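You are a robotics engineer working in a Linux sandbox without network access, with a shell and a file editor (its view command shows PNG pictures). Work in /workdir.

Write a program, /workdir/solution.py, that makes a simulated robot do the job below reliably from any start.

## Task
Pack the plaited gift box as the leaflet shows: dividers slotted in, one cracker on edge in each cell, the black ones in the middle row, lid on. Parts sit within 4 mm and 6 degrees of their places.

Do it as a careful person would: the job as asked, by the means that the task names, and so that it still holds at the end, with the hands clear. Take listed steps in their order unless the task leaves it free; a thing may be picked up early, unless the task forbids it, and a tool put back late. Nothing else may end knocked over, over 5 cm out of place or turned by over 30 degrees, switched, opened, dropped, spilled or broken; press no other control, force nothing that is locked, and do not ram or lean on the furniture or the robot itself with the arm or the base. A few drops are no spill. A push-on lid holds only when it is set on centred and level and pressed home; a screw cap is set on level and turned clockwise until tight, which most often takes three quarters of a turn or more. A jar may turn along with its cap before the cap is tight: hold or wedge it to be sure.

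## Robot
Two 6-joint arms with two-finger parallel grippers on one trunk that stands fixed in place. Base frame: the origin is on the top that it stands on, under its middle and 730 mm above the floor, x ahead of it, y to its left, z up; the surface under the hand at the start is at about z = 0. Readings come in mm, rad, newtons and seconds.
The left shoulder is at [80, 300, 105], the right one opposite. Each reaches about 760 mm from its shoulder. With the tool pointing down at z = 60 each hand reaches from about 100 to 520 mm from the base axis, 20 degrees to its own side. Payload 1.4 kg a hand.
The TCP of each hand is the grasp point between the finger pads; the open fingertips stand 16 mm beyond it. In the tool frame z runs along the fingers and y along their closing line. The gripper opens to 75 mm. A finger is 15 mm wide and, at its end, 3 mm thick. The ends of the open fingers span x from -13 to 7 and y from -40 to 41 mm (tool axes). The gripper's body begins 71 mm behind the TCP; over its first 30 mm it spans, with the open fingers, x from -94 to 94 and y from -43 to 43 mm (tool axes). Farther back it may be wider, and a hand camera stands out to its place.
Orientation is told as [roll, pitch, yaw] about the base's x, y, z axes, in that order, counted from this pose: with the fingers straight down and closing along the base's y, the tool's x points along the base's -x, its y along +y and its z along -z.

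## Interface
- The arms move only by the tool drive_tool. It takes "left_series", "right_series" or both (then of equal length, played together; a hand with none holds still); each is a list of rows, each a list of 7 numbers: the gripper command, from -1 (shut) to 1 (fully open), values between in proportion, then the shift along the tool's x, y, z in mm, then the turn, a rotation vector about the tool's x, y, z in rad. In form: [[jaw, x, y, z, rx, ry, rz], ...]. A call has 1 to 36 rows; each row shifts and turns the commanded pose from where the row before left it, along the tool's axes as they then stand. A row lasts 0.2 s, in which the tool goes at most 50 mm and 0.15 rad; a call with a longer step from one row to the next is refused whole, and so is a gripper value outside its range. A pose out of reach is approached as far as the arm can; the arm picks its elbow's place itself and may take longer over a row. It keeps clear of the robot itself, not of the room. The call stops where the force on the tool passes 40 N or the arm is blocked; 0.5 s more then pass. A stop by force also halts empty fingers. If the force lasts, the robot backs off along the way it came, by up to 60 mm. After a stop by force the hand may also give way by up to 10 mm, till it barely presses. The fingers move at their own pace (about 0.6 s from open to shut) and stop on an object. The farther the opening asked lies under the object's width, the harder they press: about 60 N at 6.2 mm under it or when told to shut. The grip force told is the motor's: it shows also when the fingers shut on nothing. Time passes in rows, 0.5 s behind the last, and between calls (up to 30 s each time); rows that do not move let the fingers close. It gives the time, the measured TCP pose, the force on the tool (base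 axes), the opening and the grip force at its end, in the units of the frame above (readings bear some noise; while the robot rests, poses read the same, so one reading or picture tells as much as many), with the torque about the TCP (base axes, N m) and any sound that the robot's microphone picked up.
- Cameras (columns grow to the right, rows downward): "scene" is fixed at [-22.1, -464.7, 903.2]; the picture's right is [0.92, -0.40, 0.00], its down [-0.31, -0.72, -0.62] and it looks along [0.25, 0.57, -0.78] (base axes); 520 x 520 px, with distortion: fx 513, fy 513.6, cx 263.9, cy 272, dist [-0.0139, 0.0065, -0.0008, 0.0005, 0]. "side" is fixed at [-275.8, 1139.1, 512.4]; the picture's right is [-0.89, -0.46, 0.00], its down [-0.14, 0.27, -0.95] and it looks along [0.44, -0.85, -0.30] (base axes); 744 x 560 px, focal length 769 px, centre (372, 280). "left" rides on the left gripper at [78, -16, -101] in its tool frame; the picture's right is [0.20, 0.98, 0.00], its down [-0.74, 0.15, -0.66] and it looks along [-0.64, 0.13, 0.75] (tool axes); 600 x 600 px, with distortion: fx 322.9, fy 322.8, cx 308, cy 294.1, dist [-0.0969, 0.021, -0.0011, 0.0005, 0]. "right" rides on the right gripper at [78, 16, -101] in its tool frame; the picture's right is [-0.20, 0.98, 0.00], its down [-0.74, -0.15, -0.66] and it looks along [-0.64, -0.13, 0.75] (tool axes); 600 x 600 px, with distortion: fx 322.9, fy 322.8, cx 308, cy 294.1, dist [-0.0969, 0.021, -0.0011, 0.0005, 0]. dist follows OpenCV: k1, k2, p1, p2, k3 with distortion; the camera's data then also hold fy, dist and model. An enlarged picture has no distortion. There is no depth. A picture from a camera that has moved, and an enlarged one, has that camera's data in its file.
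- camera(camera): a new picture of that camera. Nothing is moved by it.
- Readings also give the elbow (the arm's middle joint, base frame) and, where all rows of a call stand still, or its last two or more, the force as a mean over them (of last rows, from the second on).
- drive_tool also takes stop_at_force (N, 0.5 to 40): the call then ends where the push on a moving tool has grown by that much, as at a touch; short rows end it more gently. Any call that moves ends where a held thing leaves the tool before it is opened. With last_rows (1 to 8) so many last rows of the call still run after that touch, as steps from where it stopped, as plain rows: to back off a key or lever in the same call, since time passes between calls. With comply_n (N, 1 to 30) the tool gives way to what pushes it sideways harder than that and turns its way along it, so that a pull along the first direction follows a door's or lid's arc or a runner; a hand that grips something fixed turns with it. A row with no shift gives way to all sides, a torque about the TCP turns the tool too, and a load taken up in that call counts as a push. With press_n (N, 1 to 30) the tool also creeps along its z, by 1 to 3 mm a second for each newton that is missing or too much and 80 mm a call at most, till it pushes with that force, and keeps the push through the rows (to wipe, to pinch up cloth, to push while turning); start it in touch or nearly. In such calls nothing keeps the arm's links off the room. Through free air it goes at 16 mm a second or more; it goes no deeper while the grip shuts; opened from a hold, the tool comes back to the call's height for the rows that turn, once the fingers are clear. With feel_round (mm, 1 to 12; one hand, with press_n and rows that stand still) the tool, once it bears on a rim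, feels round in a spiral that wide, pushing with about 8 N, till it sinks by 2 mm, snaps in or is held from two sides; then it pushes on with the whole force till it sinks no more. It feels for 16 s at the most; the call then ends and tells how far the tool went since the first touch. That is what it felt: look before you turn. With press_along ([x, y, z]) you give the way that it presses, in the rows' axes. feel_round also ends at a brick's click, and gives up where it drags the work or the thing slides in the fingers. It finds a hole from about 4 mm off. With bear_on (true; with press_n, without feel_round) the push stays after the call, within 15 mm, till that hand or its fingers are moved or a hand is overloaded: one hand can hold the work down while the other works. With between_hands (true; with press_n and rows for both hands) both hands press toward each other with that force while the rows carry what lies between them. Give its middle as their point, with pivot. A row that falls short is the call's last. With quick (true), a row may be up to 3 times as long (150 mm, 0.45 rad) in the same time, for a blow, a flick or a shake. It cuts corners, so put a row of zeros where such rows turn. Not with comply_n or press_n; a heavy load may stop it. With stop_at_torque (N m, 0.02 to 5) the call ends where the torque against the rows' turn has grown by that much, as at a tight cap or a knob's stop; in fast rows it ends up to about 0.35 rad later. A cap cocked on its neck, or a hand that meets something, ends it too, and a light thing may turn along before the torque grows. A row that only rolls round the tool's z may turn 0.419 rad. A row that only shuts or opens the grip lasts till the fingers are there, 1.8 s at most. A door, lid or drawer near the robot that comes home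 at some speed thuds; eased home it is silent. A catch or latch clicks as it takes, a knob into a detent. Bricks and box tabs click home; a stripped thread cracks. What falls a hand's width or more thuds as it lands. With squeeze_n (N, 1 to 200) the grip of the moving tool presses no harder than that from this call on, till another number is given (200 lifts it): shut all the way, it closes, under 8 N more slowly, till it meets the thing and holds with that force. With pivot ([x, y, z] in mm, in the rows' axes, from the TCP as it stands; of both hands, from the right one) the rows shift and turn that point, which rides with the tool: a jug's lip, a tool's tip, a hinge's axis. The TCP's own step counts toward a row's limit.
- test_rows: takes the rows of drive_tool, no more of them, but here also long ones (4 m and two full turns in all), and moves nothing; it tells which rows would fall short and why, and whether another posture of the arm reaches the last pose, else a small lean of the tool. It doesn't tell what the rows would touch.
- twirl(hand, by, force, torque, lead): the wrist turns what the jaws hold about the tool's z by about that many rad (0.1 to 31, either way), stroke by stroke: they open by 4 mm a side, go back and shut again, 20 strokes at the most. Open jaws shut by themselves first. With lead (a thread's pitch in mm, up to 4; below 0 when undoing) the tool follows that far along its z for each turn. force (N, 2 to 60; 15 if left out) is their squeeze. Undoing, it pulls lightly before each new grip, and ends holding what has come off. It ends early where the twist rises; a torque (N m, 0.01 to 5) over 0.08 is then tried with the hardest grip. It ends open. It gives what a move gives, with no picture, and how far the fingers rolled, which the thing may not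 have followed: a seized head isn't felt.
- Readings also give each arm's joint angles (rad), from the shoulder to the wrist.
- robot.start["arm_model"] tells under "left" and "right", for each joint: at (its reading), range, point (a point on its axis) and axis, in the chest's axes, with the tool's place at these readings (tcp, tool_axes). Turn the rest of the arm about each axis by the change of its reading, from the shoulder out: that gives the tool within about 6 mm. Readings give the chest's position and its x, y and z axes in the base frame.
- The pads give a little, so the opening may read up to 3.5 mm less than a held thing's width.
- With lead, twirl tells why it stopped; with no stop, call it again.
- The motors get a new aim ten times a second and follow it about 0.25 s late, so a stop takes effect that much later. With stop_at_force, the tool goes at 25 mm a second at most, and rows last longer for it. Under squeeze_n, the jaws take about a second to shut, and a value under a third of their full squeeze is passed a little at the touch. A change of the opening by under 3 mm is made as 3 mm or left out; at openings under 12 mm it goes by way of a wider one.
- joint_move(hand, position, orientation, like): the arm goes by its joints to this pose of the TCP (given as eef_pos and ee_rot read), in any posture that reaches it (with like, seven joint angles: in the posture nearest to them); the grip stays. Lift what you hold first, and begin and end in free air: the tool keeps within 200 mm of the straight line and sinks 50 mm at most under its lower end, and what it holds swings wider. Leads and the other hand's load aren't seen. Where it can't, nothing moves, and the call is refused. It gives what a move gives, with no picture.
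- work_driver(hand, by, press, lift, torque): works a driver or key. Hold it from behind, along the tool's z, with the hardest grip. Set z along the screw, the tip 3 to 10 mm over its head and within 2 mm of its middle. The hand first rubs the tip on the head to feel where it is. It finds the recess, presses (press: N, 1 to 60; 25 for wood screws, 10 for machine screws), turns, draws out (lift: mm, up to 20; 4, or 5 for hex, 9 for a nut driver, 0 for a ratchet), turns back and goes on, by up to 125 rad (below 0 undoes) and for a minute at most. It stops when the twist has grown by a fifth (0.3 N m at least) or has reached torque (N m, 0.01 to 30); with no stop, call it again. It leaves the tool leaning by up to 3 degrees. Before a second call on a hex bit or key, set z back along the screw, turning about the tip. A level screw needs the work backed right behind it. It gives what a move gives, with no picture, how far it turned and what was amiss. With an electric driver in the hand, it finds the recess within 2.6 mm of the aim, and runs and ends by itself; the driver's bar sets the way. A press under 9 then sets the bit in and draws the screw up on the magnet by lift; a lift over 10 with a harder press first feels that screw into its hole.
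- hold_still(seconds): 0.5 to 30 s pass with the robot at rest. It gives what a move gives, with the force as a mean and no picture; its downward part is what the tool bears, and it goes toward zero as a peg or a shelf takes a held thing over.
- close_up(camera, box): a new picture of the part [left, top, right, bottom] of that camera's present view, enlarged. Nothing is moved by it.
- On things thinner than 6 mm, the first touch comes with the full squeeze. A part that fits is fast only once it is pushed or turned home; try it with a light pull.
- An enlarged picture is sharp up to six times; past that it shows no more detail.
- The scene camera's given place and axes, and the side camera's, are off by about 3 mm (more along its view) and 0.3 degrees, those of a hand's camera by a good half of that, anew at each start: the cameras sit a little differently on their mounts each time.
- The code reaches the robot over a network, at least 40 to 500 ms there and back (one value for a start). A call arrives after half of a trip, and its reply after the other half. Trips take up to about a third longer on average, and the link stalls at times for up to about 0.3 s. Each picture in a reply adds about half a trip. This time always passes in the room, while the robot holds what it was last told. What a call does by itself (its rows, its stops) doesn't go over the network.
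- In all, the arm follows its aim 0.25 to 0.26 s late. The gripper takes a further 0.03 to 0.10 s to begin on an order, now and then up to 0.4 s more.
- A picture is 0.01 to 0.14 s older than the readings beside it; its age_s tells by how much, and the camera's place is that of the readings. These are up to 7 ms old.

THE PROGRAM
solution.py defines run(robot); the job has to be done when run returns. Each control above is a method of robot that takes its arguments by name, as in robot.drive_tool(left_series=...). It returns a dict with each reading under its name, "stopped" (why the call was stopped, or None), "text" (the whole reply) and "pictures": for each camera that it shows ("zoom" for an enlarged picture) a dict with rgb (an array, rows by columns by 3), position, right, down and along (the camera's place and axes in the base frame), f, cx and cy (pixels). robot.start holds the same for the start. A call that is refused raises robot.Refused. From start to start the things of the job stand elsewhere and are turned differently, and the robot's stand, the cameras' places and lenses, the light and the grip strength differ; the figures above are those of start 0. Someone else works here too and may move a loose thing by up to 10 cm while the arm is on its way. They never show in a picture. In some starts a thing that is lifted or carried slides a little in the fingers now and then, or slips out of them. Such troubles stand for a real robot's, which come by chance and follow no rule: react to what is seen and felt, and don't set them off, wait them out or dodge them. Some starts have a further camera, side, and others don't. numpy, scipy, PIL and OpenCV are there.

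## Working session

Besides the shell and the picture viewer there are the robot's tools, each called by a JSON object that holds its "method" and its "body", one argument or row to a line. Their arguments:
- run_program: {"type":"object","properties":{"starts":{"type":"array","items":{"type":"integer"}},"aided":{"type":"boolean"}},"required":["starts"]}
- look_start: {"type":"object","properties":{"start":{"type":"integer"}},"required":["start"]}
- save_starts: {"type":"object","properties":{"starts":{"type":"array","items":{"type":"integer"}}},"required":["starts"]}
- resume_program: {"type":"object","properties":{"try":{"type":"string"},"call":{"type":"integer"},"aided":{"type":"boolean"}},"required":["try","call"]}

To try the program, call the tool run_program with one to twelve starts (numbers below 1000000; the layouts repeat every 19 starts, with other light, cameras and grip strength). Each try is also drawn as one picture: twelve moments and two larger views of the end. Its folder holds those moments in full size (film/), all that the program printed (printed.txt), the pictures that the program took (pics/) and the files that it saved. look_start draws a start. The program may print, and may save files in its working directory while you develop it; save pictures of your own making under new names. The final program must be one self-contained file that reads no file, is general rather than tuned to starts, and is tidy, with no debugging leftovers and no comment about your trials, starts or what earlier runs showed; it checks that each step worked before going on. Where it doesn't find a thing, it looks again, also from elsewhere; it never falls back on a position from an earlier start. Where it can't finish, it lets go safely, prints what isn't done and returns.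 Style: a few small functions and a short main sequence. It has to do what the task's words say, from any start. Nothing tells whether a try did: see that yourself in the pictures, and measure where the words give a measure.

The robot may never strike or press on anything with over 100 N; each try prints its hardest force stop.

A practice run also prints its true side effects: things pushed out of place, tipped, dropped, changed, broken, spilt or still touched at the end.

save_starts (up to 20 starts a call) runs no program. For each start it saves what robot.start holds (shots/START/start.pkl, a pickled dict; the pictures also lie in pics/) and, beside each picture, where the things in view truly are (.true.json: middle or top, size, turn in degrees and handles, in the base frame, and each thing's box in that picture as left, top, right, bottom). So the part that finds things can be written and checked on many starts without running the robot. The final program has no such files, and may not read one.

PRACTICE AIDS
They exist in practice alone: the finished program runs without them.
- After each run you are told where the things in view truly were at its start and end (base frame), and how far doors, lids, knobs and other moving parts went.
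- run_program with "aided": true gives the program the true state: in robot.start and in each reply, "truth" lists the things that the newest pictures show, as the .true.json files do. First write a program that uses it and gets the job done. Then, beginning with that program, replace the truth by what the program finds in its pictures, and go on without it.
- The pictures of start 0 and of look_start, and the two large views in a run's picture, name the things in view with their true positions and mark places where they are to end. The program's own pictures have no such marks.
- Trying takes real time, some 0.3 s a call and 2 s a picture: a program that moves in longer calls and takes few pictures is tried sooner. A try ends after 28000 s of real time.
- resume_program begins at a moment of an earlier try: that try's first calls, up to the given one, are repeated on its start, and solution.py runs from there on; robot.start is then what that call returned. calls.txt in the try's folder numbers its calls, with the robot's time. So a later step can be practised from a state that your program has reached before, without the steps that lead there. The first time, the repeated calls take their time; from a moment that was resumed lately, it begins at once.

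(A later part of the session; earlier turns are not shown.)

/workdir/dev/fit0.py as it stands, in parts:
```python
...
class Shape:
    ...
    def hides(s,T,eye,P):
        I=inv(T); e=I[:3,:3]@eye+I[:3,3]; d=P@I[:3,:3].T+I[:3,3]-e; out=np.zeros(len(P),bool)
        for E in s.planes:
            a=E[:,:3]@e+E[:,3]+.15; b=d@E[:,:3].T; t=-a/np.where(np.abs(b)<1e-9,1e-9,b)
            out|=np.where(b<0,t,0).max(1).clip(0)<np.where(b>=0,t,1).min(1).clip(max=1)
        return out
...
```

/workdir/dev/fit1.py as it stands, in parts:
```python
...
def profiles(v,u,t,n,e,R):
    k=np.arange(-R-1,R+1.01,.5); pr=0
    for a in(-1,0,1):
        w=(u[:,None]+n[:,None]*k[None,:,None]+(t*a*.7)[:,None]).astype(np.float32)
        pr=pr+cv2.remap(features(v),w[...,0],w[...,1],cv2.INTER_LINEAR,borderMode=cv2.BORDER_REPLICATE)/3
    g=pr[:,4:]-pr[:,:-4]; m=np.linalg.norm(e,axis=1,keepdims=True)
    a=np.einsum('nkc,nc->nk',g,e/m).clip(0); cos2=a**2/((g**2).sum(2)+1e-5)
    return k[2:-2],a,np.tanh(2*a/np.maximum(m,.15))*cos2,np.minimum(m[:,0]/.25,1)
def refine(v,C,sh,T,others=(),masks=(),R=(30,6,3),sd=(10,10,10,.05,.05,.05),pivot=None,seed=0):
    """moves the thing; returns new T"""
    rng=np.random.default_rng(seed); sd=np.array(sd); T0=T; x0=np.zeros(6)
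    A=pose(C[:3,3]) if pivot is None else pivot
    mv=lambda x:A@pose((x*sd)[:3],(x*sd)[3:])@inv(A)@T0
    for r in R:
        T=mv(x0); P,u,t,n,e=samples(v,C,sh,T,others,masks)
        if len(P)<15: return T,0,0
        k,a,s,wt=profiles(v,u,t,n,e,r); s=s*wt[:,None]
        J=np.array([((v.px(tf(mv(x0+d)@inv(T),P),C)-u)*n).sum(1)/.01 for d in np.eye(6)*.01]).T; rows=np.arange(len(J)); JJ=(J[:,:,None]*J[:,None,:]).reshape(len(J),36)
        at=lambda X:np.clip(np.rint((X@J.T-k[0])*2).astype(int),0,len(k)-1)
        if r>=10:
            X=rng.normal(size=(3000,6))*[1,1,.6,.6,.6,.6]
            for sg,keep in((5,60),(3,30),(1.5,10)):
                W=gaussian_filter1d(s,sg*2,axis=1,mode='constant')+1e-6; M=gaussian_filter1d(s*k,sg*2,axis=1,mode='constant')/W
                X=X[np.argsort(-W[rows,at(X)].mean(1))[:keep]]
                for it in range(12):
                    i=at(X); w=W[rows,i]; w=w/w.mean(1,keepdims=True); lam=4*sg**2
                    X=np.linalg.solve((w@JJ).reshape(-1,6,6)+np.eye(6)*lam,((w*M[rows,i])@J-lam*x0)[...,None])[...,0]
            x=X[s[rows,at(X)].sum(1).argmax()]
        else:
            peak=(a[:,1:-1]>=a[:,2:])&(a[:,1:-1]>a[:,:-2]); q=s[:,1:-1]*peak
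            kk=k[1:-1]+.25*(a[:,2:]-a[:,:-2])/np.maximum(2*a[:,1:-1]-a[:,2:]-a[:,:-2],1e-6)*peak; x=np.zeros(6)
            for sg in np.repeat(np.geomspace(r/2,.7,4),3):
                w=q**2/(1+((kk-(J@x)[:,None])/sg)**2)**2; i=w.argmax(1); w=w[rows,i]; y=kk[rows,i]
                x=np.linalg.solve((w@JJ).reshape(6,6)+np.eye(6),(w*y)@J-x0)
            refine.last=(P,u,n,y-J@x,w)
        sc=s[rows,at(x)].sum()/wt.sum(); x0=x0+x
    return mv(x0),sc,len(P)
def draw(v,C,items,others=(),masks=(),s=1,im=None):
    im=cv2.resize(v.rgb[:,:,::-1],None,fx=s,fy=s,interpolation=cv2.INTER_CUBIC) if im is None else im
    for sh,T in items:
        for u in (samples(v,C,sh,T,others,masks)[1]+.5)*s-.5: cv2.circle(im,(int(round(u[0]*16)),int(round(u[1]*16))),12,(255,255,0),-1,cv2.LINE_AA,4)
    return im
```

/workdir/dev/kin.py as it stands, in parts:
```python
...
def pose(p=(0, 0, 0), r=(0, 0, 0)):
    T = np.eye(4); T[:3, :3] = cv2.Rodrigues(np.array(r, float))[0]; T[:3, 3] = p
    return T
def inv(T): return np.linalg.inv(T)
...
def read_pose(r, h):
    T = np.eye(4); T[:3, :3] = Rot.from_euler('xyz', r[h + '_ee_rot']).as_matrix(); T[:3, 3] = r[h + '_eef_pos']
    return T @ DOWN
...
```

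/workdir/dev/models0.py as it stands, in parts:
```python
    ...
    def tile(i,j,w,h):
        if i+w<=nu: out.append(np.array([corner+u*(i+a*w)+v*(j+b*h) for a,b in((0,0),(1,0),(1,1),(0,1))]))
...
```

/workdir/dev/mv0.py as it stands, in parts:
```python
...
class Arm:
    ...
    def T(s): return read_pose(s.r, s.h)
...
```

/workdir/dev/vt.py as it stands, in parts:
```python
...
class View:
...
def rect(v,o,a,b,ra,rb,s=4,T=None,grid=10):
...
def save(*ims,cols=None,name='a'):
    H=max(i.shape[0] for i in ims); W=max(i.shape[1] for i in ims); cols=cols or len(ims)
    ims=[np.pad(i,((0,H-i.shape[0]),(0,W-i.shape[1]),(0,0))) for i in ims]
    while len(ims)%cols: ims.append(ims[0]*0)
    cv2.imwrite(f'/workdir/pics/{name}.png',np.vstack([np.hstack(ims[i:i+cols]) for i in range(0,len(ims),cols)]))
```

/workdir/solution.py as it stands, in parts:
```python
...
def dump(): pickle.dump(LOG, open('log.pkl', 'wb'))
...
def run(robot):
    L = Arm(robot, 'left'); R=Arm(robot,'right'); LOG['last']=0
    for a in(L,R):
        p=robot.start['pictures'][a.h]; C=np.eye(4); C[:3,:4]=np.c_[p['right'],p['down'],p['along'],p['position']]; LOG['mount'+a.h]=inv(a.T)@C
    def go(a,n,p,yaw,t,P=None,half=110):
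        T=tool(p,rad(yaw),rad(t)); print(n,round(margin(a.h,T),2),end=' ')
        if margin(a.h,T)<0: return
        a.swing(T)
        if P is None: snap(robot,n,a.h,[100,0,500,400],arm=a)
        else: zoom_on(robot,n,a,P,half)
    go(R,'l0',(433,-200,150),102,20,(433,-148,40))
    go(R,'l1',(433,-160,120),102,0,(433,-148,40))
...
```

View /workdir/pics/b.png

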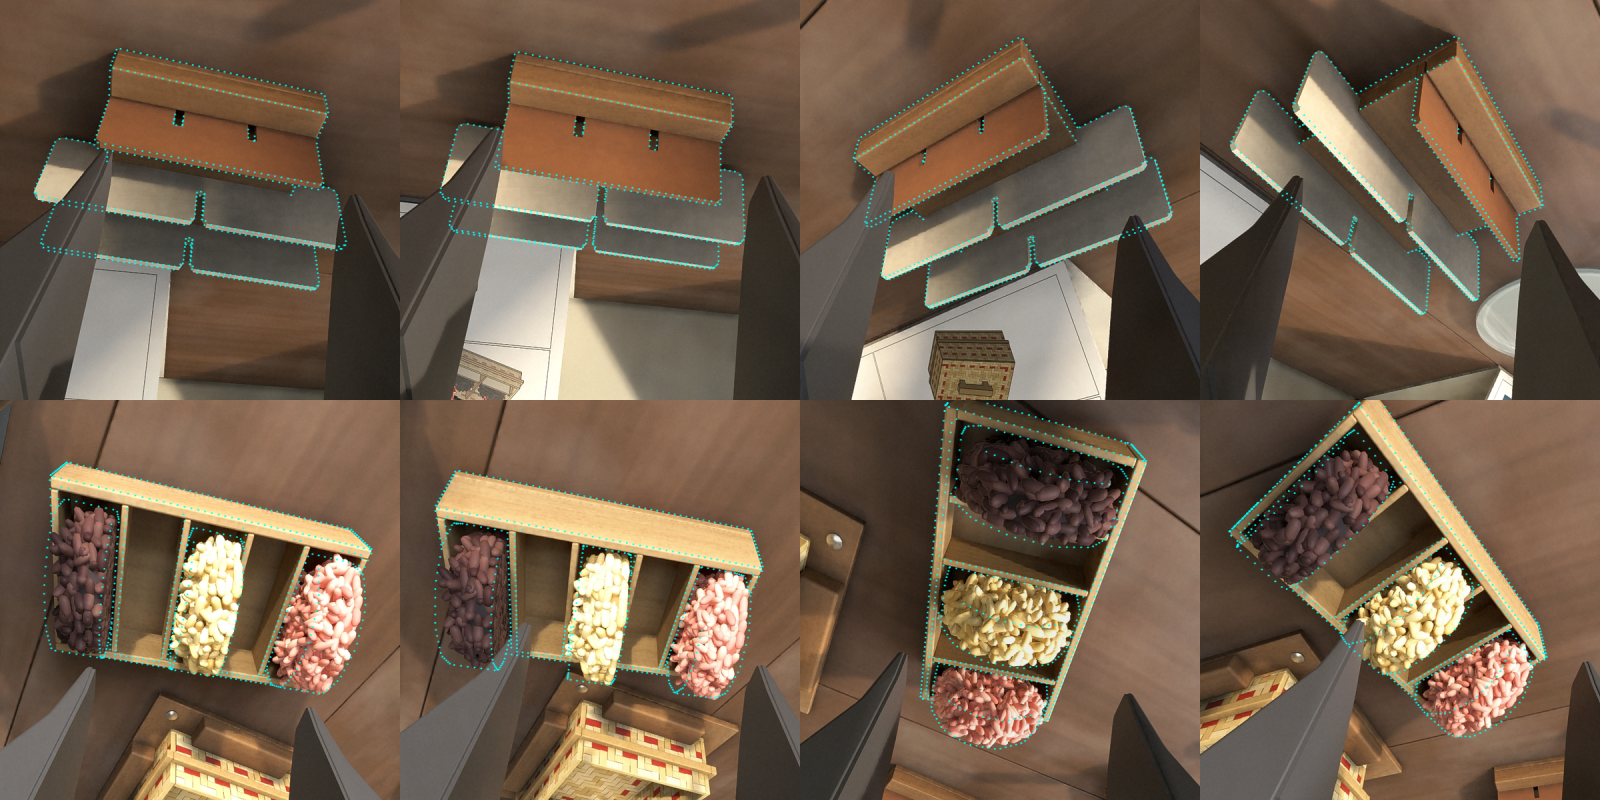

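View /workdir/pics/a.png

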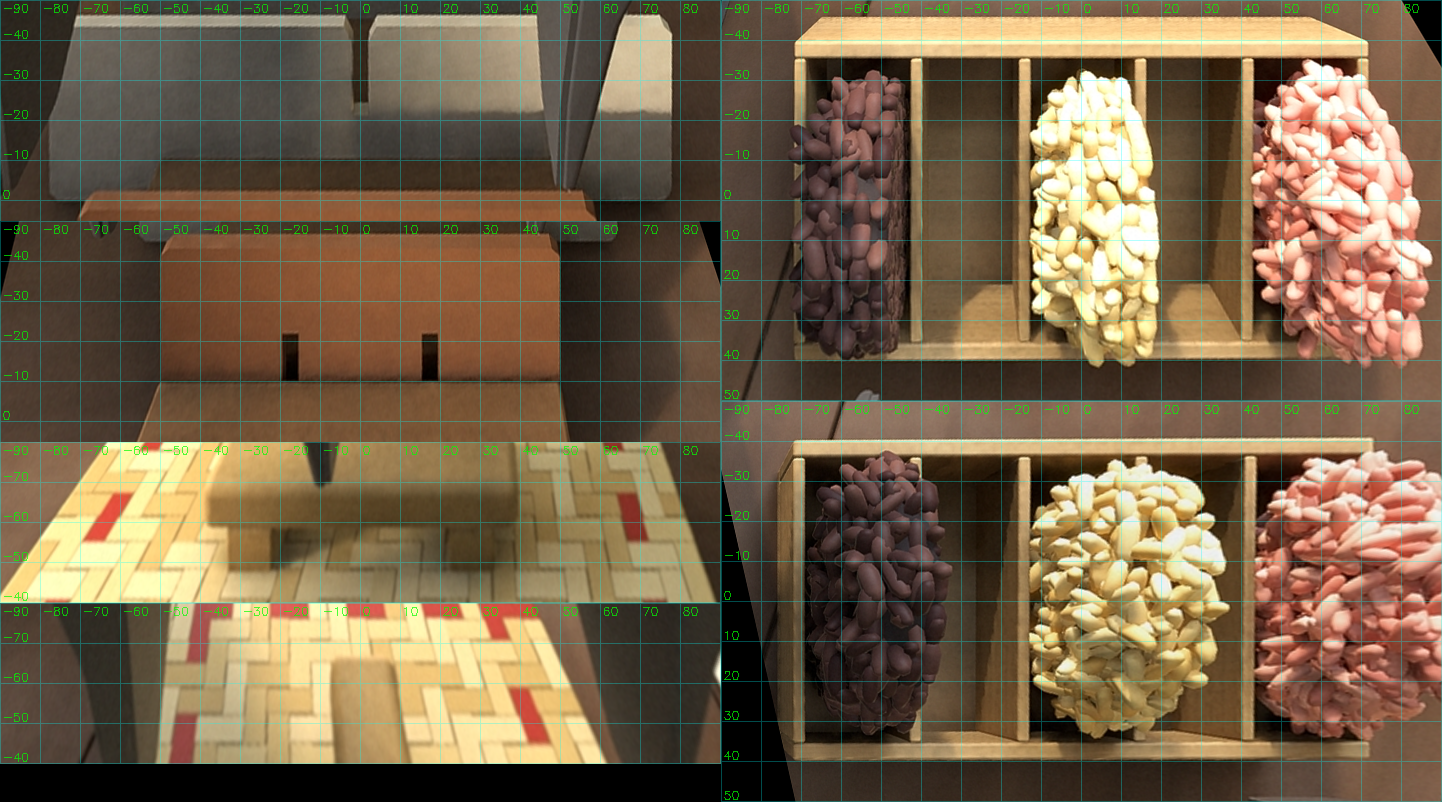

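```bash
cd /workdir/dev
cat > t7.py <<'E'
from models0 import *
LOG=pickle.load(open('../runs/005_start0/log.pkl','rb'))
X,Y,Z=np.eye(3); ims=[]
def true(n):
    Tm=read_pose(LOG[n]['r'],'left'); T=Tm.copy(); T[:3,:3]=pose(r=np.radians([-2,-2.6,1]))[:3,:3]@T[:3,:3]; T[:3,3]+=[-4,-7,3]; return T
v=View(LOG['hand2side']); print((inv(true('hand2side'))@v.T)[:3,3]); ims.append(rect(v,(0,0,0),X,Z,(-110,110),(-130,30),3,inv(true('hand2side'))@v.T))
v=View(LOG['handside']); print((inv(true('handside'))@v.T)[:3,3]); ims.append(rect(v,(0,0,0),Y,Z,(-110,110),(-130,30),3,inv(true('handside'))@v.T))
for n in('f0','f40'):
    v=View(LOG[n]); ims.append(rect(v,(7,0,0),Y,Z,(-110,110),(-130,30),3,inv(read_pose(LOG[n]['r'],'left'))@v.T))
save(*ims,cols=2)
E
python3 t7.py
```

```text
[-546.59  935.99 -419.09]
[1048.38  283.32 -414.79]
```

View /workdir/pics/a.png

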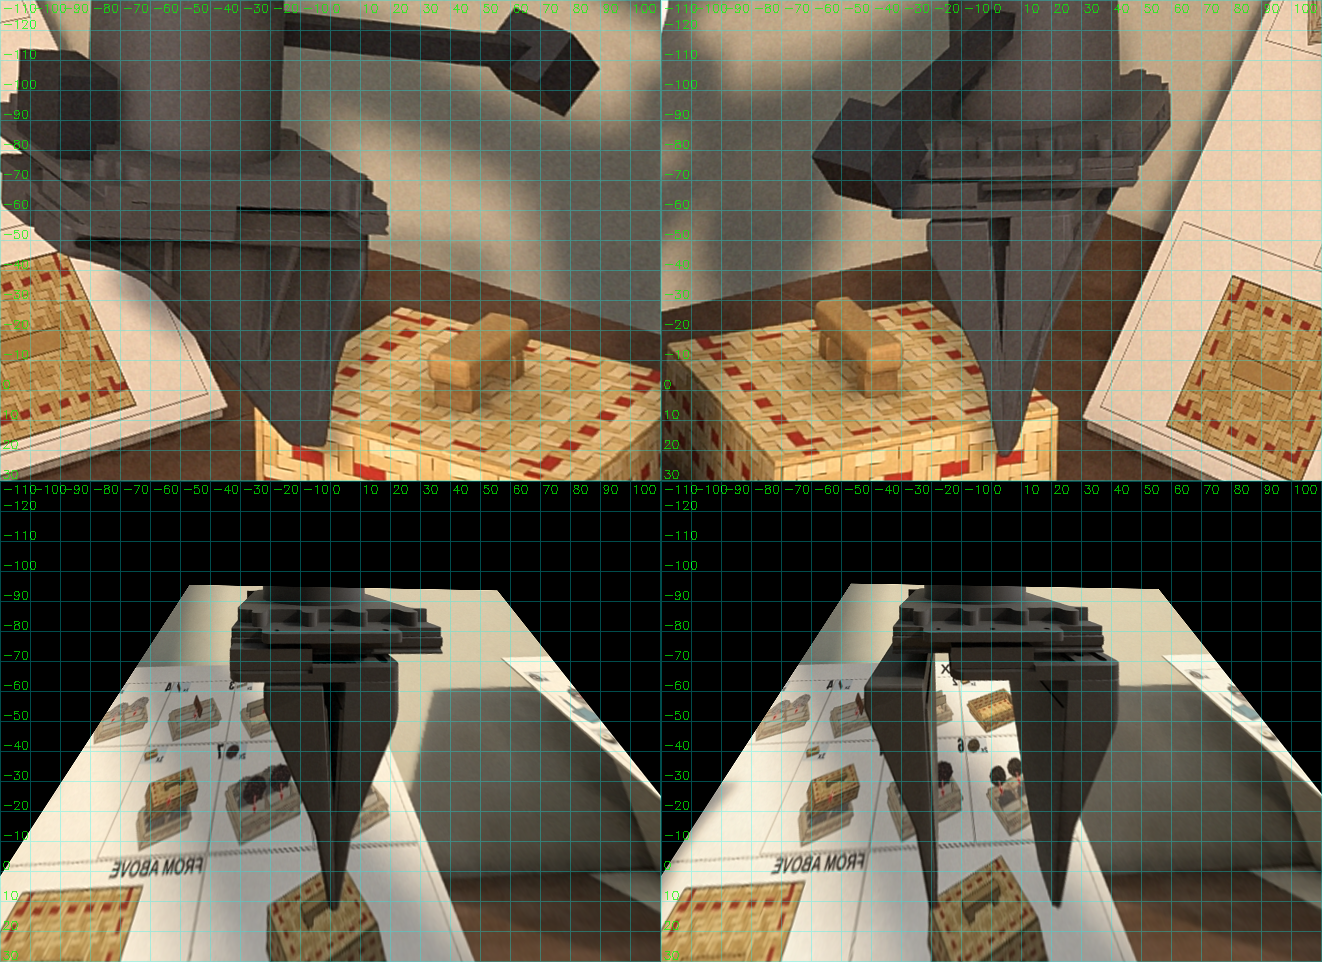

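```bash
cd /workdir/dev; cat > p1_geom.py <<'E'
"""Packs the plaited gift box: long dividers, short divider, black, yellow and pink crackers, lid.

Every thing has a small model of coloured convex parts. The scene camera finds the things; the hand
camera fits the same models before each grip and while a part is lowered, because the arm's own
readings are too rough for the slots. Lengths are in mm, angles in rad, poses are 4 x 4 matrices.
"""
import itertools

import cv2
import numpy as np
from scipy.ndimage import gaussian_filter1d
from scipy.spatial import ConvexHull
from scipy.spatial.transform import Rotation

inv = np.linalg.inv
norm = np.linalg.norm


class Trouble(Exception):
    """A step did not work out."""


# ---------------------------------------------------------------- poses

def frame(shift=(0, 0, 0), turn=(0, 0, 0)):
    pose = np.eye(4)
    pose[:3, :3] = cv2.Rodrigues(np.array(turn, float))[0]
    pose[:3, 3] = shift
    return pose


def upright(shift, yaw):
    return frame(shift, (0, 0, yaw))


def above(pose, height):
    return frame((0, 0, height)) @ pose


def turn_of(pose):
    return Rotation.from_matrix(pose[:3, :3]).as_rotvec()


def yaw_of(pose):
    return np.arctan2(pose[1, 0], pose[0, 0])


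def levelled(pose, height=0.0):
    return upright((*pose[:2, 3], height), yaw_of(pose))


def mapped(pose, points):
    return np.asarray(points, float) @ pose[:3, :3].T + pose[:3, 3]


HALF_TURN = upright((0, 0, 0), np.pi)
DOWN = frame(turn=(0, np.pi, 0))


E
cat > p2_models.py <<'E'
# ---------------------------------------------------------------- models of the things

# Colours are log(red / green), log(green / blue) and a quarter of log(green).
COLOUR = {name: np.array(value) for name, value in dict(
    table=(0.25, 0.22, 1.12), straw=(0.14, 0.42, 1.28), red=(0.85, 0.20, 1.02), cream=(0.05, 0.11, 1.30),
    brown=(0.42, 0.45, 1.18), oak=(0.30, 0.36, 1.13), black=(0.35, 0.03, 0.95), yellow=(0.15, 0.55, 1.30),
    pink=(0.50, 0.12, 1.25)).items()}


class Shape:
    """Convex parts with their colours, and points along their edges and round their red tiles."""

    def __init__(self, parts, tiles=()):
        self.corners = np.vstack([corners for corners, _ in parts])
        self.parts, edges = [], []
        for corners, colour in parts:
            hull = ConvexHull(corners)
            planes = hull.equations.round(5) + 0.0
            self.parts.append((np.unique(planes, axis=0).astype(np.float32), COLOUR[colour]))
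            edges += [(*corners[np.intersect1d(hull.simplices[i], hull.simplices[j])], np.zeros(3))
                      for i, row in enumerate(hull.neighbors) for j in row
                      if j > i and planes[i, :3] @ planes[j, :3] < 0.99]
        edges += [(tile[i - 1], tile[i], (tile[i - 2] - tile[i - 1]) / 2) for tile in tiles for i in range(4)]
        marks = []
        for a, b, inward in edges:
            count = max(1, int(norm(b - a) / (5 if inward.any() else 3)))
            marks += [(a + (b - a) * (i + 0.5) / count, (b - a) / norm(b - a), inward) for i in range(count)]
        self.points, self.tangents, self.inward = np.array(marks).transpose(1, 0, 2)


class Thing:
    def __init__(self, name, shape, pose=None):
        self.name, self.shape, self.pose = name, shape, pose

    def corners(self):
        return mapped(self.pose, self.shape.corners)


def cuboid(x, y, z):
    return np.array(list(itertools.product(x, y, z)), float)


def slab(a, b, z):
    return cuboid((-a, a), (-b, b), z)


def walls(a, b, thick, z):
    return [wall for s in (-1, 1) for wall in (cuboid((-a, a), (s * b, s * (b - thick)), z),
                                               cuboid((s * a, s * (a - thick)), (-b, b), z))]


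def plate(outline, half=1.5):
    return np.array([(x, y, z) for x, z in outline for y in (-half, half)], float)


def painted(colour, solids):
    return [(solid, colour) for solid in solids]


def red_tiles(corner, across, up, columns, rows, phase=1):
    """The whole red tiles of a twill panel: the third strip from each side; on walls only the level ones."""
    spans = [(i, j, 2, 1) for j in (2, rows - 3) for i in range(columns - 1) if (i - j) % 4 == phase]
    if rows > 8:
        spans = [span for span in spans if 2 < span[0] < columns - 4]
        spans += [(i, j, 1, 2) for i in (2, columns - 3) for j in range(3, rows - 4) if (i - j + 1) % 4 == phase]
    steps = np.array([np.divide(across, columns), np.divide(up, rows)])
    return [corner + np.array([(i, j), (i + w, j), (i + w, j + h), (i, j + h)]) @ steps for i, j, w, h in spans]


def wall_tiles(a, b, thick, z, columns, inside=False):
    """Red tiles on the outer or the inner faces of four walls."""
    x, y, up = (thick - a, thick - b, z[1] - z[0]) if inside else (a, b, z[1] - z[0])
    short = (thick - b) if inside else (b - thick)
    return [tile for s in (-1, 1) for tile in
            red_tiles((-a * s, -y * s, z[0]), (2 * a * s, 0, 0), (0, 0, up), columns[0], 8)
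            + red_tiles((-x * s, (b - thick) * s, z[0]), (0, 2 * (thick - b) * s, 0), (0, 0, up), columns[1], 8)]


FLOOR, LEDGE, RIM, RADIUS = 9.5, 40.5, 58.0, 33.0
BOX = Shape(painted('straw', walls(83, 55, 4, (6, RIM)) + walls(88, 60, 5, (LEDGE - 5, LEDGE))
                    + [slab(82, 54, (6, FLOOR))]) + painted('oak', [slab(104.5, 78, (0, 6))]),
            red_tiles((-83, -55, FLOOR), (166, 0, 0), (0, 110, 0), 28, 18, phase=3)
            + wall_tiles(83, 55, 4, (6, RIM), (28, 17)) + wall_tiles(83, 55, 4, (6, RIM), (28, 17), inside=True))
LID = Shape(painted('straw', [slab(87, 59, (0, 46.5)), slab(38.5, 8, (59, 71))]
                    + [cuboid((22 * s, 34 * s), (-6, 6), (46.5, 59)) for s in (-1, 1)]),
            red_tiles((-87, -59, 46.5), (174, 0, 0), (0, 118, 0), 29, 20) + wall_tiles(87, 59, 3, (0, 44.5), (29, 19)))
LONG = Shape(painted('cream', [plate([(2, 0), (75, 0), (78, 3), (78, 41), (75, 44), (5, 44), (2, 40)]) * (s, 1, 1)
                               for s in (-1, 1)] + [slab(2, 1.5, (0, 22))]))
SHORT = Shape(painted('brown', [plate([(-50, 22), (50, 22), (50, 41), (47, 44), (-47, 44), (-50, 41)]),
                                slab(15.5, 1.5, (0, 22))]
                      + [plate([(19.5, 0), (47, 0), (50, 3), (50, 22), (19.5, 22)]) * (s, 1, 1) for s in (-1, 1)]))
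BLOCK = Shape(painted('oak', [slab(50, 55, (0, 17))]))
STAND = Shape(painted('straw', walls(40, 71.5, 3.5, (0, 34)) + [slab(39, 70, (0, 5))]
                      + [slab(39, 1.5, (0, 34)) + (0, y, 0) for y in (-42, -14, 14, 42)]))
CIRCLE = [(32 * np.cos(a), 32 * np.sin(a)) for a in np.arange(0.5, 12) * np.pi / 6]
CRACKER = {colour: Shape([(plate(CIRCLE, 10.5), colour)]) for colour in ('black', 'yellow', 'pink')}


E
sed -i '/short = (thick - b) if inside/d' p2_models.py
cat > p3_vision.py <<'E'
# ---------------------------------------------------------------- seeing

def camera_pose(picture):
    pose = frame(picture['position'])
    pose[:3, :3] = Rotation.from_matrix(np.c_[picture['right'], picture['down'], picture['along']]).as_matrix()
    return pose


class View:
    """A picture in the colours of COLOUR, its camera, and a mask of what the robot hides."""

    def __init__(self, picture):
        self.pose = camera_pose(picture)
        self.lens = np.array([[picture['f'], 0, picture['cx'] - 0.5],
                              [0, picture.get('fy', picture['f']), picture['cy'] - 0.5], [0, 0, 1]])
        logs = np.log(cv2.GaussianBlur(picture['rgb'].astype(np.float32), (0, 0), 0.7) + 6)
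        self.colours = logs @ np.float32([[1, 0, 0], [-1, 1, 0.25], [0, -1, 0]])
        self.clear = np.ones(logs.shape[:2], np.uint8)

    def pixels(self, points):
        seen = (points - self.pose[:3, 3]) @ (self.pose[:3, :3] @ self.lens.T)
        return seen[..., :2] / np.maximum(seen[..., 2:], 1.0)

    def rays(self, pixels):
        return np.c_[pixels, np.ones(len(pixels))] @ inv(self.lens).T @ self.pose[:3, :3].T

    def hide(self, solids):
        for corners in solids:
            cv2.fillConvexPoly(self.clear, cv2.convexHull(self.pixels(corners).clip(-9e3, 9e3).astype(np.int32)), 0)

    def shows(self, pixels):
        return pick(self.clear, pixels, cv2.INTER_NEAREST, cv2.BORDER_CONSTANT) > 0


def pick(image, pixels, blend=cv2.INTER_LINEAR, border=cv2.BORDER_REPLICATE):
    grid = pixels.astype(np.float32).reshape(len(pixels), -1, 2)
    return cv2.remap(image, grid, None, blend, borderMode=border).reshape(pixels.shape[:-1] + image.shape[2:])


def cast(view, things, pixels):
    """Depth and colour that the models give at these pixels."""
    rays = view.rays(pixels)
    depth = np.full(len(rays), np.inf, np.float32)
    colour = np.tile(COLOUR['table'], (len(rays), 1))
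    for thing in things:
        axes = thing.pose[:3, :3]
        eye, local = (view.pose[:3, 3] - thing.pose[:3, 3]) @ axes, (rays @ axes).T.astype(np.float32)
        for planes, paint in thing.shape.parts:
            slope = planes[:, :3] @ local + np.float32(1e-9)
            cross = -(planes[:, :3] @ eye + planes[:, 3]).astype(np.float32)[:, None] / slope
            entries = np.where(slope < 0, cross, 0)
            entry = entries.max(0)
            hit = np.flatnonzero((entry > 0) & (entry < np.where(slope > 0, cross, np.inf).min(0)) & (entry < depth))
            depth[hit], colour[hit] = entry[hit], paint
            colour[hit, 2] += 0.1 * (planes[entries[:, hit].argmax(0), :3] @ axes[2] - 1)
    return depth, colour


def visible_edges(view, group, others):
    """Edge points of the group that should show: place, pixel, tangent, normal and the colour step across."""
    points = np.vstack([mapped(thing.pose, thing.shape.points) for thing in group])
    tangents = np.vstack([thing.shape.tangents @ thing.pose[:3, :3].T for thing in group])
    inward = np.vstack([thing.shape.inward @ thing.pose[:3, :3].T for thing in group])
    pixels, things = view.pixels(points), [*group, *others]
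    keep = view.shows(pixels)
    keep[keep] = cast(view, things, pixels[keep])[0] > (points[keep] - view.pose[:3, 3]) @ view.pose[:3, 2] - 1
    points, pixels, inward = points[keep], pixels[keep], inward[keep]
    along = view.pixels(points + tangents[keep]) - pixels
    normal = along[:, ::-1] * (1, -1) / (norm(along, axis=1, keepdims=True) + 1e-9)
    step = cast(view, things, pixels + 1.2 * normal)[1] - cast(view, things, pixels - 1.2 * normal)[1]
    side = ((view.pixels(points + inward) - pixels) * normal).sum(1, keepdims=True)
    step = np.where(inward.any(1, keepdims=True), np.sign(side) * (abs(side) > 1) * (COLOUR['red'] - COLOUR['straw']), step)
    keep = norm(step, axis=1) > 0.05
    return points[keep], pixels[keep], along[keep], normal[keep], step[keep]


def edge_profiles(view, pixels, along, normal, step, reach):
    """Across each edge point: offsets, the size of the expected colour step there, and how like it that is."""
    offsets = np.arange(-reach - 1, reach + 1.1, 0.5)
    line = pixels[:, None] + normal[:, None] * offsets[:, None]
    colours = sum(pick(view.colours, line + shift * along[:, None]) for shift in (-0.7, 0, 0.7)) / 3
    change, size = colours[:, 4:] - colours[:, :-4], norm(step, axis=1, keepdims=True)
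    strength = np.einsum('nkc,nc->nk', change, step / size).clip(0)
    likeness = np.tanh(2 * strength / np.maximum(size, 0.15)) * strength ** 2 / ((change ** 2).sum(2) + 1e-5)
    return offsets[2:-2], strength, likeness * view.shows(line[:, 2:-2])


def search_edges(offsets, likeness, gain, done, blurs):
    """The best of many small pose changes, each drawn toward the edges near it."""
    rows, squares = np.arange(len(gain)), np.einsum('ni,nj->nij', gain, gain).reshape(-1, 36)
    trials = np.random.default_rng(0).normal(size=(2000, 6)) * 0.8
    for blur, count in zip(blurs, (50, 20, 8)):
        mass = gaussian_filter1d(likeness, 2 * blur, axis=1, mode='constant') + 1e-6
        middle = gaussian_filter1d(likeness * offsets, 2 * blur, axis=1, mode='constant') / mass
        for _ in range(12):
            index = np.rint((trials @ gain.T - offsets[0]) * 2).astype(int).clip(0, len(offsets) - 1)
            index = index[np.argsort(-mass[rows, index].sum(1))[:count]]
            weight, hold = mass[rows, index] / mass[rows, index].mean(1, keepdims=True), 4 * blur ** 2
            trials = np.linalg.solve((weight @ squares).reshape(-1, 6, 6) + hold * np.eye(6),
                                     ((weight * middle[rows, index]) @ gain - hold * done)[..., None])[..., 0]
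    return trials[0]


def settle_edges(offsets, strength, likeness, gain, done):
    """The pose change that lays the edge points on the nearest peaks, by robust least squares."""
    before, here, after = strength[:, :-2], strength[:, 1:-1], strength[:, 2:]
    peak = (here >= after) & (here > before)
    places = offsets[1:-1] + 0.25 * peak * (after - before) / np.maximum(2 * here - after - before, 1e-6)
    change, rows = np.zeros(6), np.arange(len(gain))
    for width in np.repeat(np.geomspace(offsets[-1] / 2, 0.7, 4), 3):
        weights = (likeness[:, 1:-1] * peak / (1 + ((places - (gain @ change)[:, None]) / width) ** 2)) ** 2
        best = weights.argmax(1)
        weighted = gain * weights[rows, best, None]
        change = np.linalg.solve(weighted.T @ gain + np.eye(6), places[rows, best] @ weighted - done)
    return change


def fit(view, group, others, pivot, spread, reaches=(25, 6, 3), blurs=(5, 3, 1.5)):
    """Lays the group's edges on the picture. Returns the motion that does so and a score from 0 to 1.

    spread is how far the group may be off, as shifts and turns along the axes of pivot.
    """
    def motion(amount):
        return pivot @ frame(*(amount * spread).reshape(2, 3)) @ inv(pivot)

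    done, score = np.zeros(6), 0.0
    for reach in reaches:
        now = motion(done)
        moved = [Thing(thing.name, thing.shape, now @ thing.pose) for thing in group]
        points, pixels, along, normal, step = visible_edges(view, moved, others)
        if len(points) < 12:
            return now, 0.0
        offsets, strength, likeness = edge_profiles(view, pixels, along, normal, step, reach)
        weight = np.minimum(norm(step, axis=1, keepdims=True) / 0.25, 1)
        likeness = likeness * weight
        gain = np.array([((view.pixels(mapped(motion(done + nudge) @ inv(now), points)) - pixels) * normal).sum(1)
                         for nudge in 0.01 * np.eye(6)]).T / 0.01
        change = (search_edges(offsets, likeness, gain, done, blurs) if reach > 8
                  else settle_edges(offsets, strength, likeness, gain, done))
        near = abs(offsets - (gain @ change)[:, None]) <= (blurs[-1] if reach > 8 else 0.75)
        done, score = done + change, (likeness * near).max(1).sum() / weight.sum()
    return motion(done), score


E
cat > p4_arm.py <<'E'
# ---------------------------------------------------------------- arms

JOINT_RANGE = np.array([(-2.5, -1.53, 0.3, -1.53, 0.04, -2.05), (2.5, 2.05, 3.05, 1.53, 3.10, 2.05)])
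UPPER_ARM, FOREARM, ELBOW_BEND, WRIST, TOOL_REACH = 264.0, 252.3, 1.811, 74.0, np.array([-44, 0, -166.3])
FINGER = np.array([(4, 0, 17), (-14, 0, 17), (4, 4, 17), (-14, 4, 17), (11, 0, -20), (11, 13, -20),
                   (-90, 0, -60), (-90, 26, -60), (11, 0, -66), (11, 26, -66)], float)
PALM = cuboid((-100, 16), (-62, 62), (-130, -60))


class Arm:
    """One arm. Its poses are true ones: the readings plus the error that its camera last measured."""

    def __init__(self, robot, side):
        self.robot, self.side, self.reply = robot, side, robot.start
        self.base = np.array([60, 300 if side == 'left' else -300, 105.0])
        self.mount = inv(self.reading()) @ camera_pose(robot.start['pictures'][side])
        self.error, self.jaw = np.eye(4), 1.0

    def reading(self):
        pose = frame(self.reply[self.side + '_eef_pos'])
        pose[:3, :3] = Rotation.from_euler('xyz', self.reply[self.side + '_ee_rot']).as_matrix()
        return pose @ DOWN

    def corrected(self, pose, error):
        return frame(pose[:3, 3]) @ error @ frame(-pose[:3, 3]) @ pose

    def pose(self):
        return self.corrected(self.reading(), self.error)

    def to_reading(self, pose):
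        return self.corrected(pose, frame(-self.error[:3, 3], -turn_of(self.error)))

    def correct(self, motion):
        """Takes note that the hand truly is at motion @ pose."""
        true, read = motion @ self.pose(), self.reading()
        self.error = frame(true[:3, 3] - read[:3, 3], turn_of(true @ inv(read)))

    def opening(self):
        return self.reply[self.side + '_opening']

    def links(self, q):
        """Poses of the shoulder, elbow, wrist and tool at these joint angles."""
        shoulder = upright(self.base, q[0]) @ frame((20, 0, 0), (0, q[1], 0))
        elbow = shoulder @ frame((0, 0, UPPER_ARM), (0, q[2] - ELBOW_BEND, 0))
        wrist = elbow @ frame((FOREARM, 0, 0), (0, q[3] + ELBOW_BEND - np.pi, 0))
        roll = wrist @ frame((0, 0, -WRIST), (q[4] - np.pi / 2, 0, 0)) @ upright((0, 0, 0), q[5])
        return shoulder, elbow, wrist, roll @ frame(TOOL_REACH) @ DOWN

    def joints(self, reading):
        """Joint angles for a reading; beyond its reach the elbow comes out straight, outside its range."""
        centre = mapped(reading, TOOL_REACH) - self.base
        swivel = np.arctan2(centre[1], centre[0])
        axes = upright((0, 0, 0), -swivel) @ reading @ DOWN
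        pitch = np.arctan2(axes[0, 2], axes[2, 2])
        out, up = norm(centre[:2]) - 20 + WRIST * np.sin(pitch), centre[2] + WRIST * np.cos(pitch)
        span = np.hypot(out, up)
        a, b = (np.arccos(np.clip((p * p + span * span - r * r) / (2 * p * span), -1, 1))
                for p, r in ((UPPER_ARM, FOREARM), (FOREARM, UPPER_ARM)))
        shoulder, elbow = np.arctan2(out, up) - a, a + b + ELBOW_BEND - np.pi / 2
        return np.array([swivel, shoulder, elbow, pitch + np.pi - shoulder - elbow,
                         np.arccos(np.clip(axes[1, 2], -1, 1)), np.arctan2(axes[1, 0], axes[1, 1])])

    def margin(self, pose):
        """How far the joints stay from their ends at this pose."""
        q = self.joints(self.to_reading(pose))
        return min((q - JOINT_RANGE[0]).min(), (JOINT_RANGE[1] - q).min())

    def hand_solids(self):
        finger = FINGER + (0, self.opening() / 2, 0)
        return [mapped(self.pose(), solid + grown) for solid in (finger, finger * (1, -1, 1), PALM)
                for grown in ((0, -2, 2), (0, 2, 2))]

    def arm_solids(self):
        spots = [self.base - (0, 0, 70)] + [link[:3, 3] for link in self.links(self.joints(self.reading()))]
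        spots[-1] = mapped(self.reading(), (-44, 0, -90))
        cube = slab(36, 36, (-36, 36))
        return [np.vstack([a + cube, b + cube]) for a, b in zip(spots, spots[1:])] + self.hand_solids()

    def drive(self, rows, **options):
        """Plays rows of shifts and turns; tells whether they ran through."""
        rows = [[self.jaw, *map(float, row)] for row in rows]
        for first in range(0, len(rows), 36):
            self.reply = self.robot.drive_tool(**{self.side + '_series': rows[first:first + 36]}, **options)
            if self.reply['stopped']:
                return False
        return True

    def follow(self, readings, stride, **options):
        rows, last = [], self.reading()
        for reading in readings:
            change, last = inv(last) @ reading, reading
            shift, turn = change[:3, 3], turn_of(change)
            count = int(max(norm(shift) / stride, norm(turn) / 0.13)) + 1
            rows += [np.r_[shift @ frame(turn=turn * i / count)[:3, :3], turn] / count for i in range(count)]
        return self.drive(rows, **options)

    def line(self, *poses, stride=25, **options):
        return self.follow([self.to_reading(pose) for pose in poses], stride, **options)

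    def swing(self, pose):
        """Goes to a pose with all joints turning evenly."""
        start, end = self.joints(self.reading()), self.joints(self.to_reading(pose))
        shares = np.linspace(0, 1, int(abs(end - start).max() / 0.09) + 2)[1:]
        return self.follow([self.links(start + (end - start) * share)[-1] for share in shares], 45)

    def set_jaws(self, width, squeeze=200):
        self.jaw = float(np.clip(width / 37.5 - 1, -1, 1))
        self.drive(np.zeros((1, 6)), squeeze_n=squeeze)

    def look(self, points=None):
        """A view from the hand camera, enlarged round the given points."""
        box = (0, 0, 600, 600)
        if points is not None:
            lens = self.robot.start['pictures'][self.side]
            seen = mapped(inv(self.pose() @ self.mount), points)
            pixels = (seen[:, :2] / np.maximum(seen[:, 2:], 1) * lens['f'] + (lens['cx'], lens['cy'])).clip(0, 600)
            half = np.clip(np.ptp(pixels, axis=0).max() / 2 + 20, 100, 300)
            middle = ((pixels.min(0) + pixels.max(0)) / 2).clip(half, 600 - half)
            box = (*(middle - half), *(middle + half))
        view = View(self.robot.close_up(camera=self.side, box=[int(edge) for edge in box])['pictures']['zoom'])
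        view.pose = self.pose() @ self.mount
        view.hide(self.hand_solids())
        return view


E
cat > dbg.py <<'E'


# ---- development hooks
import pickle as _pk, time as _tm
np.set_printoptions(precision=1,suppress=True,linewidth=200)
_N=[0]; _ROBOT=[None]
_vinit=View.__init__
def _v2(self,p):
    _vinit(self,p); self.rgb=p['rgb']; _N[0]+=1; self.n=_N[0]; self.draw=p['rgb'][:,:,::-1].copy(); self.k=0
View.__init__=_v2
def _names():
    d={id(v):k for k,v in globals().items() if isinstance(v,Shape)}; d.update({id(v):'C'+k for k,v in CRACKER.items()}); return d
_fit=fit
def fit(view,group,others,pivot,spread,*a,**k):
    M,sc=_fit(view,group,others,pivot,spread,*a,**k)
    if getattr(fit,'quiet',False): return M,sc
    D=inv(pivot)@M@pivot; moved=[Thing(t.name,t.shape,M@t.pose) for t in group]
    pts=visible_edges(view,moved,others)[1]
    print('   fit %03d %-14s sc %.2f n %d d'%(view.n,group[0].name[:14],sc,len(pts)),D[:3,3],np.degrees(turn_of(D)))
    if view.k==0:
        e=cv2.morphologyEx(view.clear,cv2.MORPH_GRADIENT,np.ones((2,2),np.uint8))>0; view.draw[e]=(0,0,255)
    for u in pts: cv2.circle(view.draw,(int(u[0]*16),int(u[1]*16)),12,[(255,255,0),(0,255,0),(255,0,255)][view.k%3],-1,cv2.LINE_AA,4)
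    view.k+=1; cv2.imwrite('v%03d.jpg'%view.n,view.draw,[1,85]); nm=_names()
    pk=lambda L:[(t.name,nm[id(t.shape)],t.pose) for t in L]
    _pk.dump(dict(n=view.n,pose=view.pose,lens=view.lens,clear=np.packbits(view.clear),group=pk(group),others=pk(others),pivot=pivot,spread=spread,a=a,k=k,M=M,sc=sc,png=cv2.imencode('.png',view.rgb)[1] if view.k==1 else None),open('fits.pkl','ab'))
    return M,sc
_drive=Arm.drive
def _d2(self,rows,**o):
    ok=_drive(self,rows,**o); r=self.reply; s=self.side
    print('  %s t%.0f n%d'%(s[0],r['clock'],len(rows)),'sum',np.sum(rows,0)[:3],'at',self.pose()[:3,3],'F',r[s+'_wrist_force'],'op',r[s+'_opening'],r[s+'_grasp_force'],r['stopped'] or '',[v for k,v in r.items() if 'sound' in k or 'hear' in k] or '')
    return ok
Arm.drive=_d2
def truth(robot):
    return robot.camera(camera='scene').get('truth')
def scene_shot(robot,name,P,half=130,cam='scene'):
    p=robot.start['pictures'][cam] if cam in robot.start['pictures'] else None
    x=(np.array(P)-p['position'])@np.c_[p['right'],p['down'],p['along']]; u=x[:2]/x[2]*p['f']+[p['cx'],p['cy']]; r=half/x[2]*p['f']
    q=robot.close_up(camera=cam,box=[int(v) for v in (u[0]-r,u[1]-r,u[0]+r,u[1]+r)]); cv2.imwrite(name+'.png',q['pictures']['zoom']['rgb'][:,:,::-1]); return q
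E
cat > ex3.py <<'E'

def grasp(x,z,tilt,flip=0): return upright((x,0,z),flip)@frame(turn=(0,-tilt,0))@DOWN
HAND=np.array([8,8,8,.04,.04,.04]); FINE=np.array([3,3,3,.02,.02,.02])
def err(a,b):
    D=inv(b)@a; return np.r_[D[:3,3],np.degrees(turn_of(D))]
def run(robot):
    L=Arm(robot,'left'); box=Thing('box',BOX,upright((290,70,0),-np.pi/2)); bp=upright((449,294,0),np.radians(-95))
    block=Thing('block',BLOCK,bp); d1=Thing('long1',LONG,bp@frame((0,0,5))); d2=Thing('long2',LONG,bp@frame((0,38,5))); d3=Thing('short',SHORT,bp@frame((0,-38,5)))
    all_=[box,block,d1,d2,d3]; inblock=[block,d1,d2,d3]; inbox=[box]
    rest=lambda g:[t for t in all_ if t not in g]
    def fix(group,spread,reaches=(25,6,3),view=None,zoom=True):
        v=view or L.look(np.vstack([t.corners() for t in group]) if zoom else None); M,sc=fit(v,group,rest(group),frame(v.pose[:3,3]),spread,reaches); L.correct(inv(M)); v.pose=L.pose()@L.mount; return v
    for part,G,goal in[(d1,grasp(-12,42,.15),frame((0,17.5,FLOOR))),(d2,grasp(-12,42,.15),frame((0,-17.5,FLOOR))),(d3,grasp(-6,47,.2),upright((0,0,FLOOR),np.pi/2))]:
        print('==',part.name); goal=box.pose@goal
        L.set_jaws(26); L.swing(above(part.pose@G,75)); fix(inblock,HAND,(50,6,3),zoom=False)
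        L.line(above(part.pose@G,35)); v=fix(inblock,FINE)
        M,sc=fit(v,[part],rest([part]),part.pose,np.array([3,.5,.3,.02,.003,.005]),(10,4,3)); part.pose=M@part.pose
        L.line(above(part.pose@G,8),stride=10); fix(inblock,FINE); L.line(part.pose@G,stride=10); fix(inblock,FINE); print('grasp err',err(L.pose(),part.pose@G))
        L.set_jaws(0); fix([t for t in inblock if t is not part],FINE); hold=inv(L.pose())@part.pose; inblock.remove(part)
        L.line(above(L.pose(),30),stride=10); L.line(above(L.pose(),50))
        def inhand(v):
            nonlocal hold
            part.pose=L.pose()@hold; M,sc=fit(v,[part],rest([part]),L.pose(),np.array([3,1.5,3,.015,.04,.015]),(15,5,3)); part.pose=M@part.pose; hold=inv(L.pose())@part.pose; print('   hold',err(inv(hold),G))
        inhand(L.look(mapped(L.pose()@hold,part.shape.corners)))
        L.swing(above(goal,75)@inv(hold))
        for k,h in enumerate([60,50,50,44,40,34,25,12,4,0,-2]):
            part.pose=L.pose()@hold; v=fix(inbox,HAND if k==0 else FINE,(40,6,3) if k==0 else (15,5,3)); inhand(v); print('ERR',err(part.pose,goal),'->',h)
            L.line(above(goal,h)@inv(hold),stride=5)
        part.pose=L.pose()@hold; v=fix(inbox,FINE); inhand(v); print('ERR',err(part.pose,goal))
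        scene_shot(robot,'seat_'+part.name,(290,70,40))
        L.set_jaws(14); L.line(above(L.pose(),60)); part.pose=goal; v=fix(inbox,FINE); inbox.append(part)
        M,sc=fit(v,[part],rest([part]),part.pose,np.array([1,1,3,.02,.02,.01]),(10,4,3))
        L.line(above(L.pose(),30))
    scene_shot(robot,'end',(290,70,40))
E
cat p1_geom.py p2_models.py p3_vision.py p4_arm.py dbg.py ex3.py > ../solution.py; cd ..; python3 -c "import solution"
```

```text
(no output)
```

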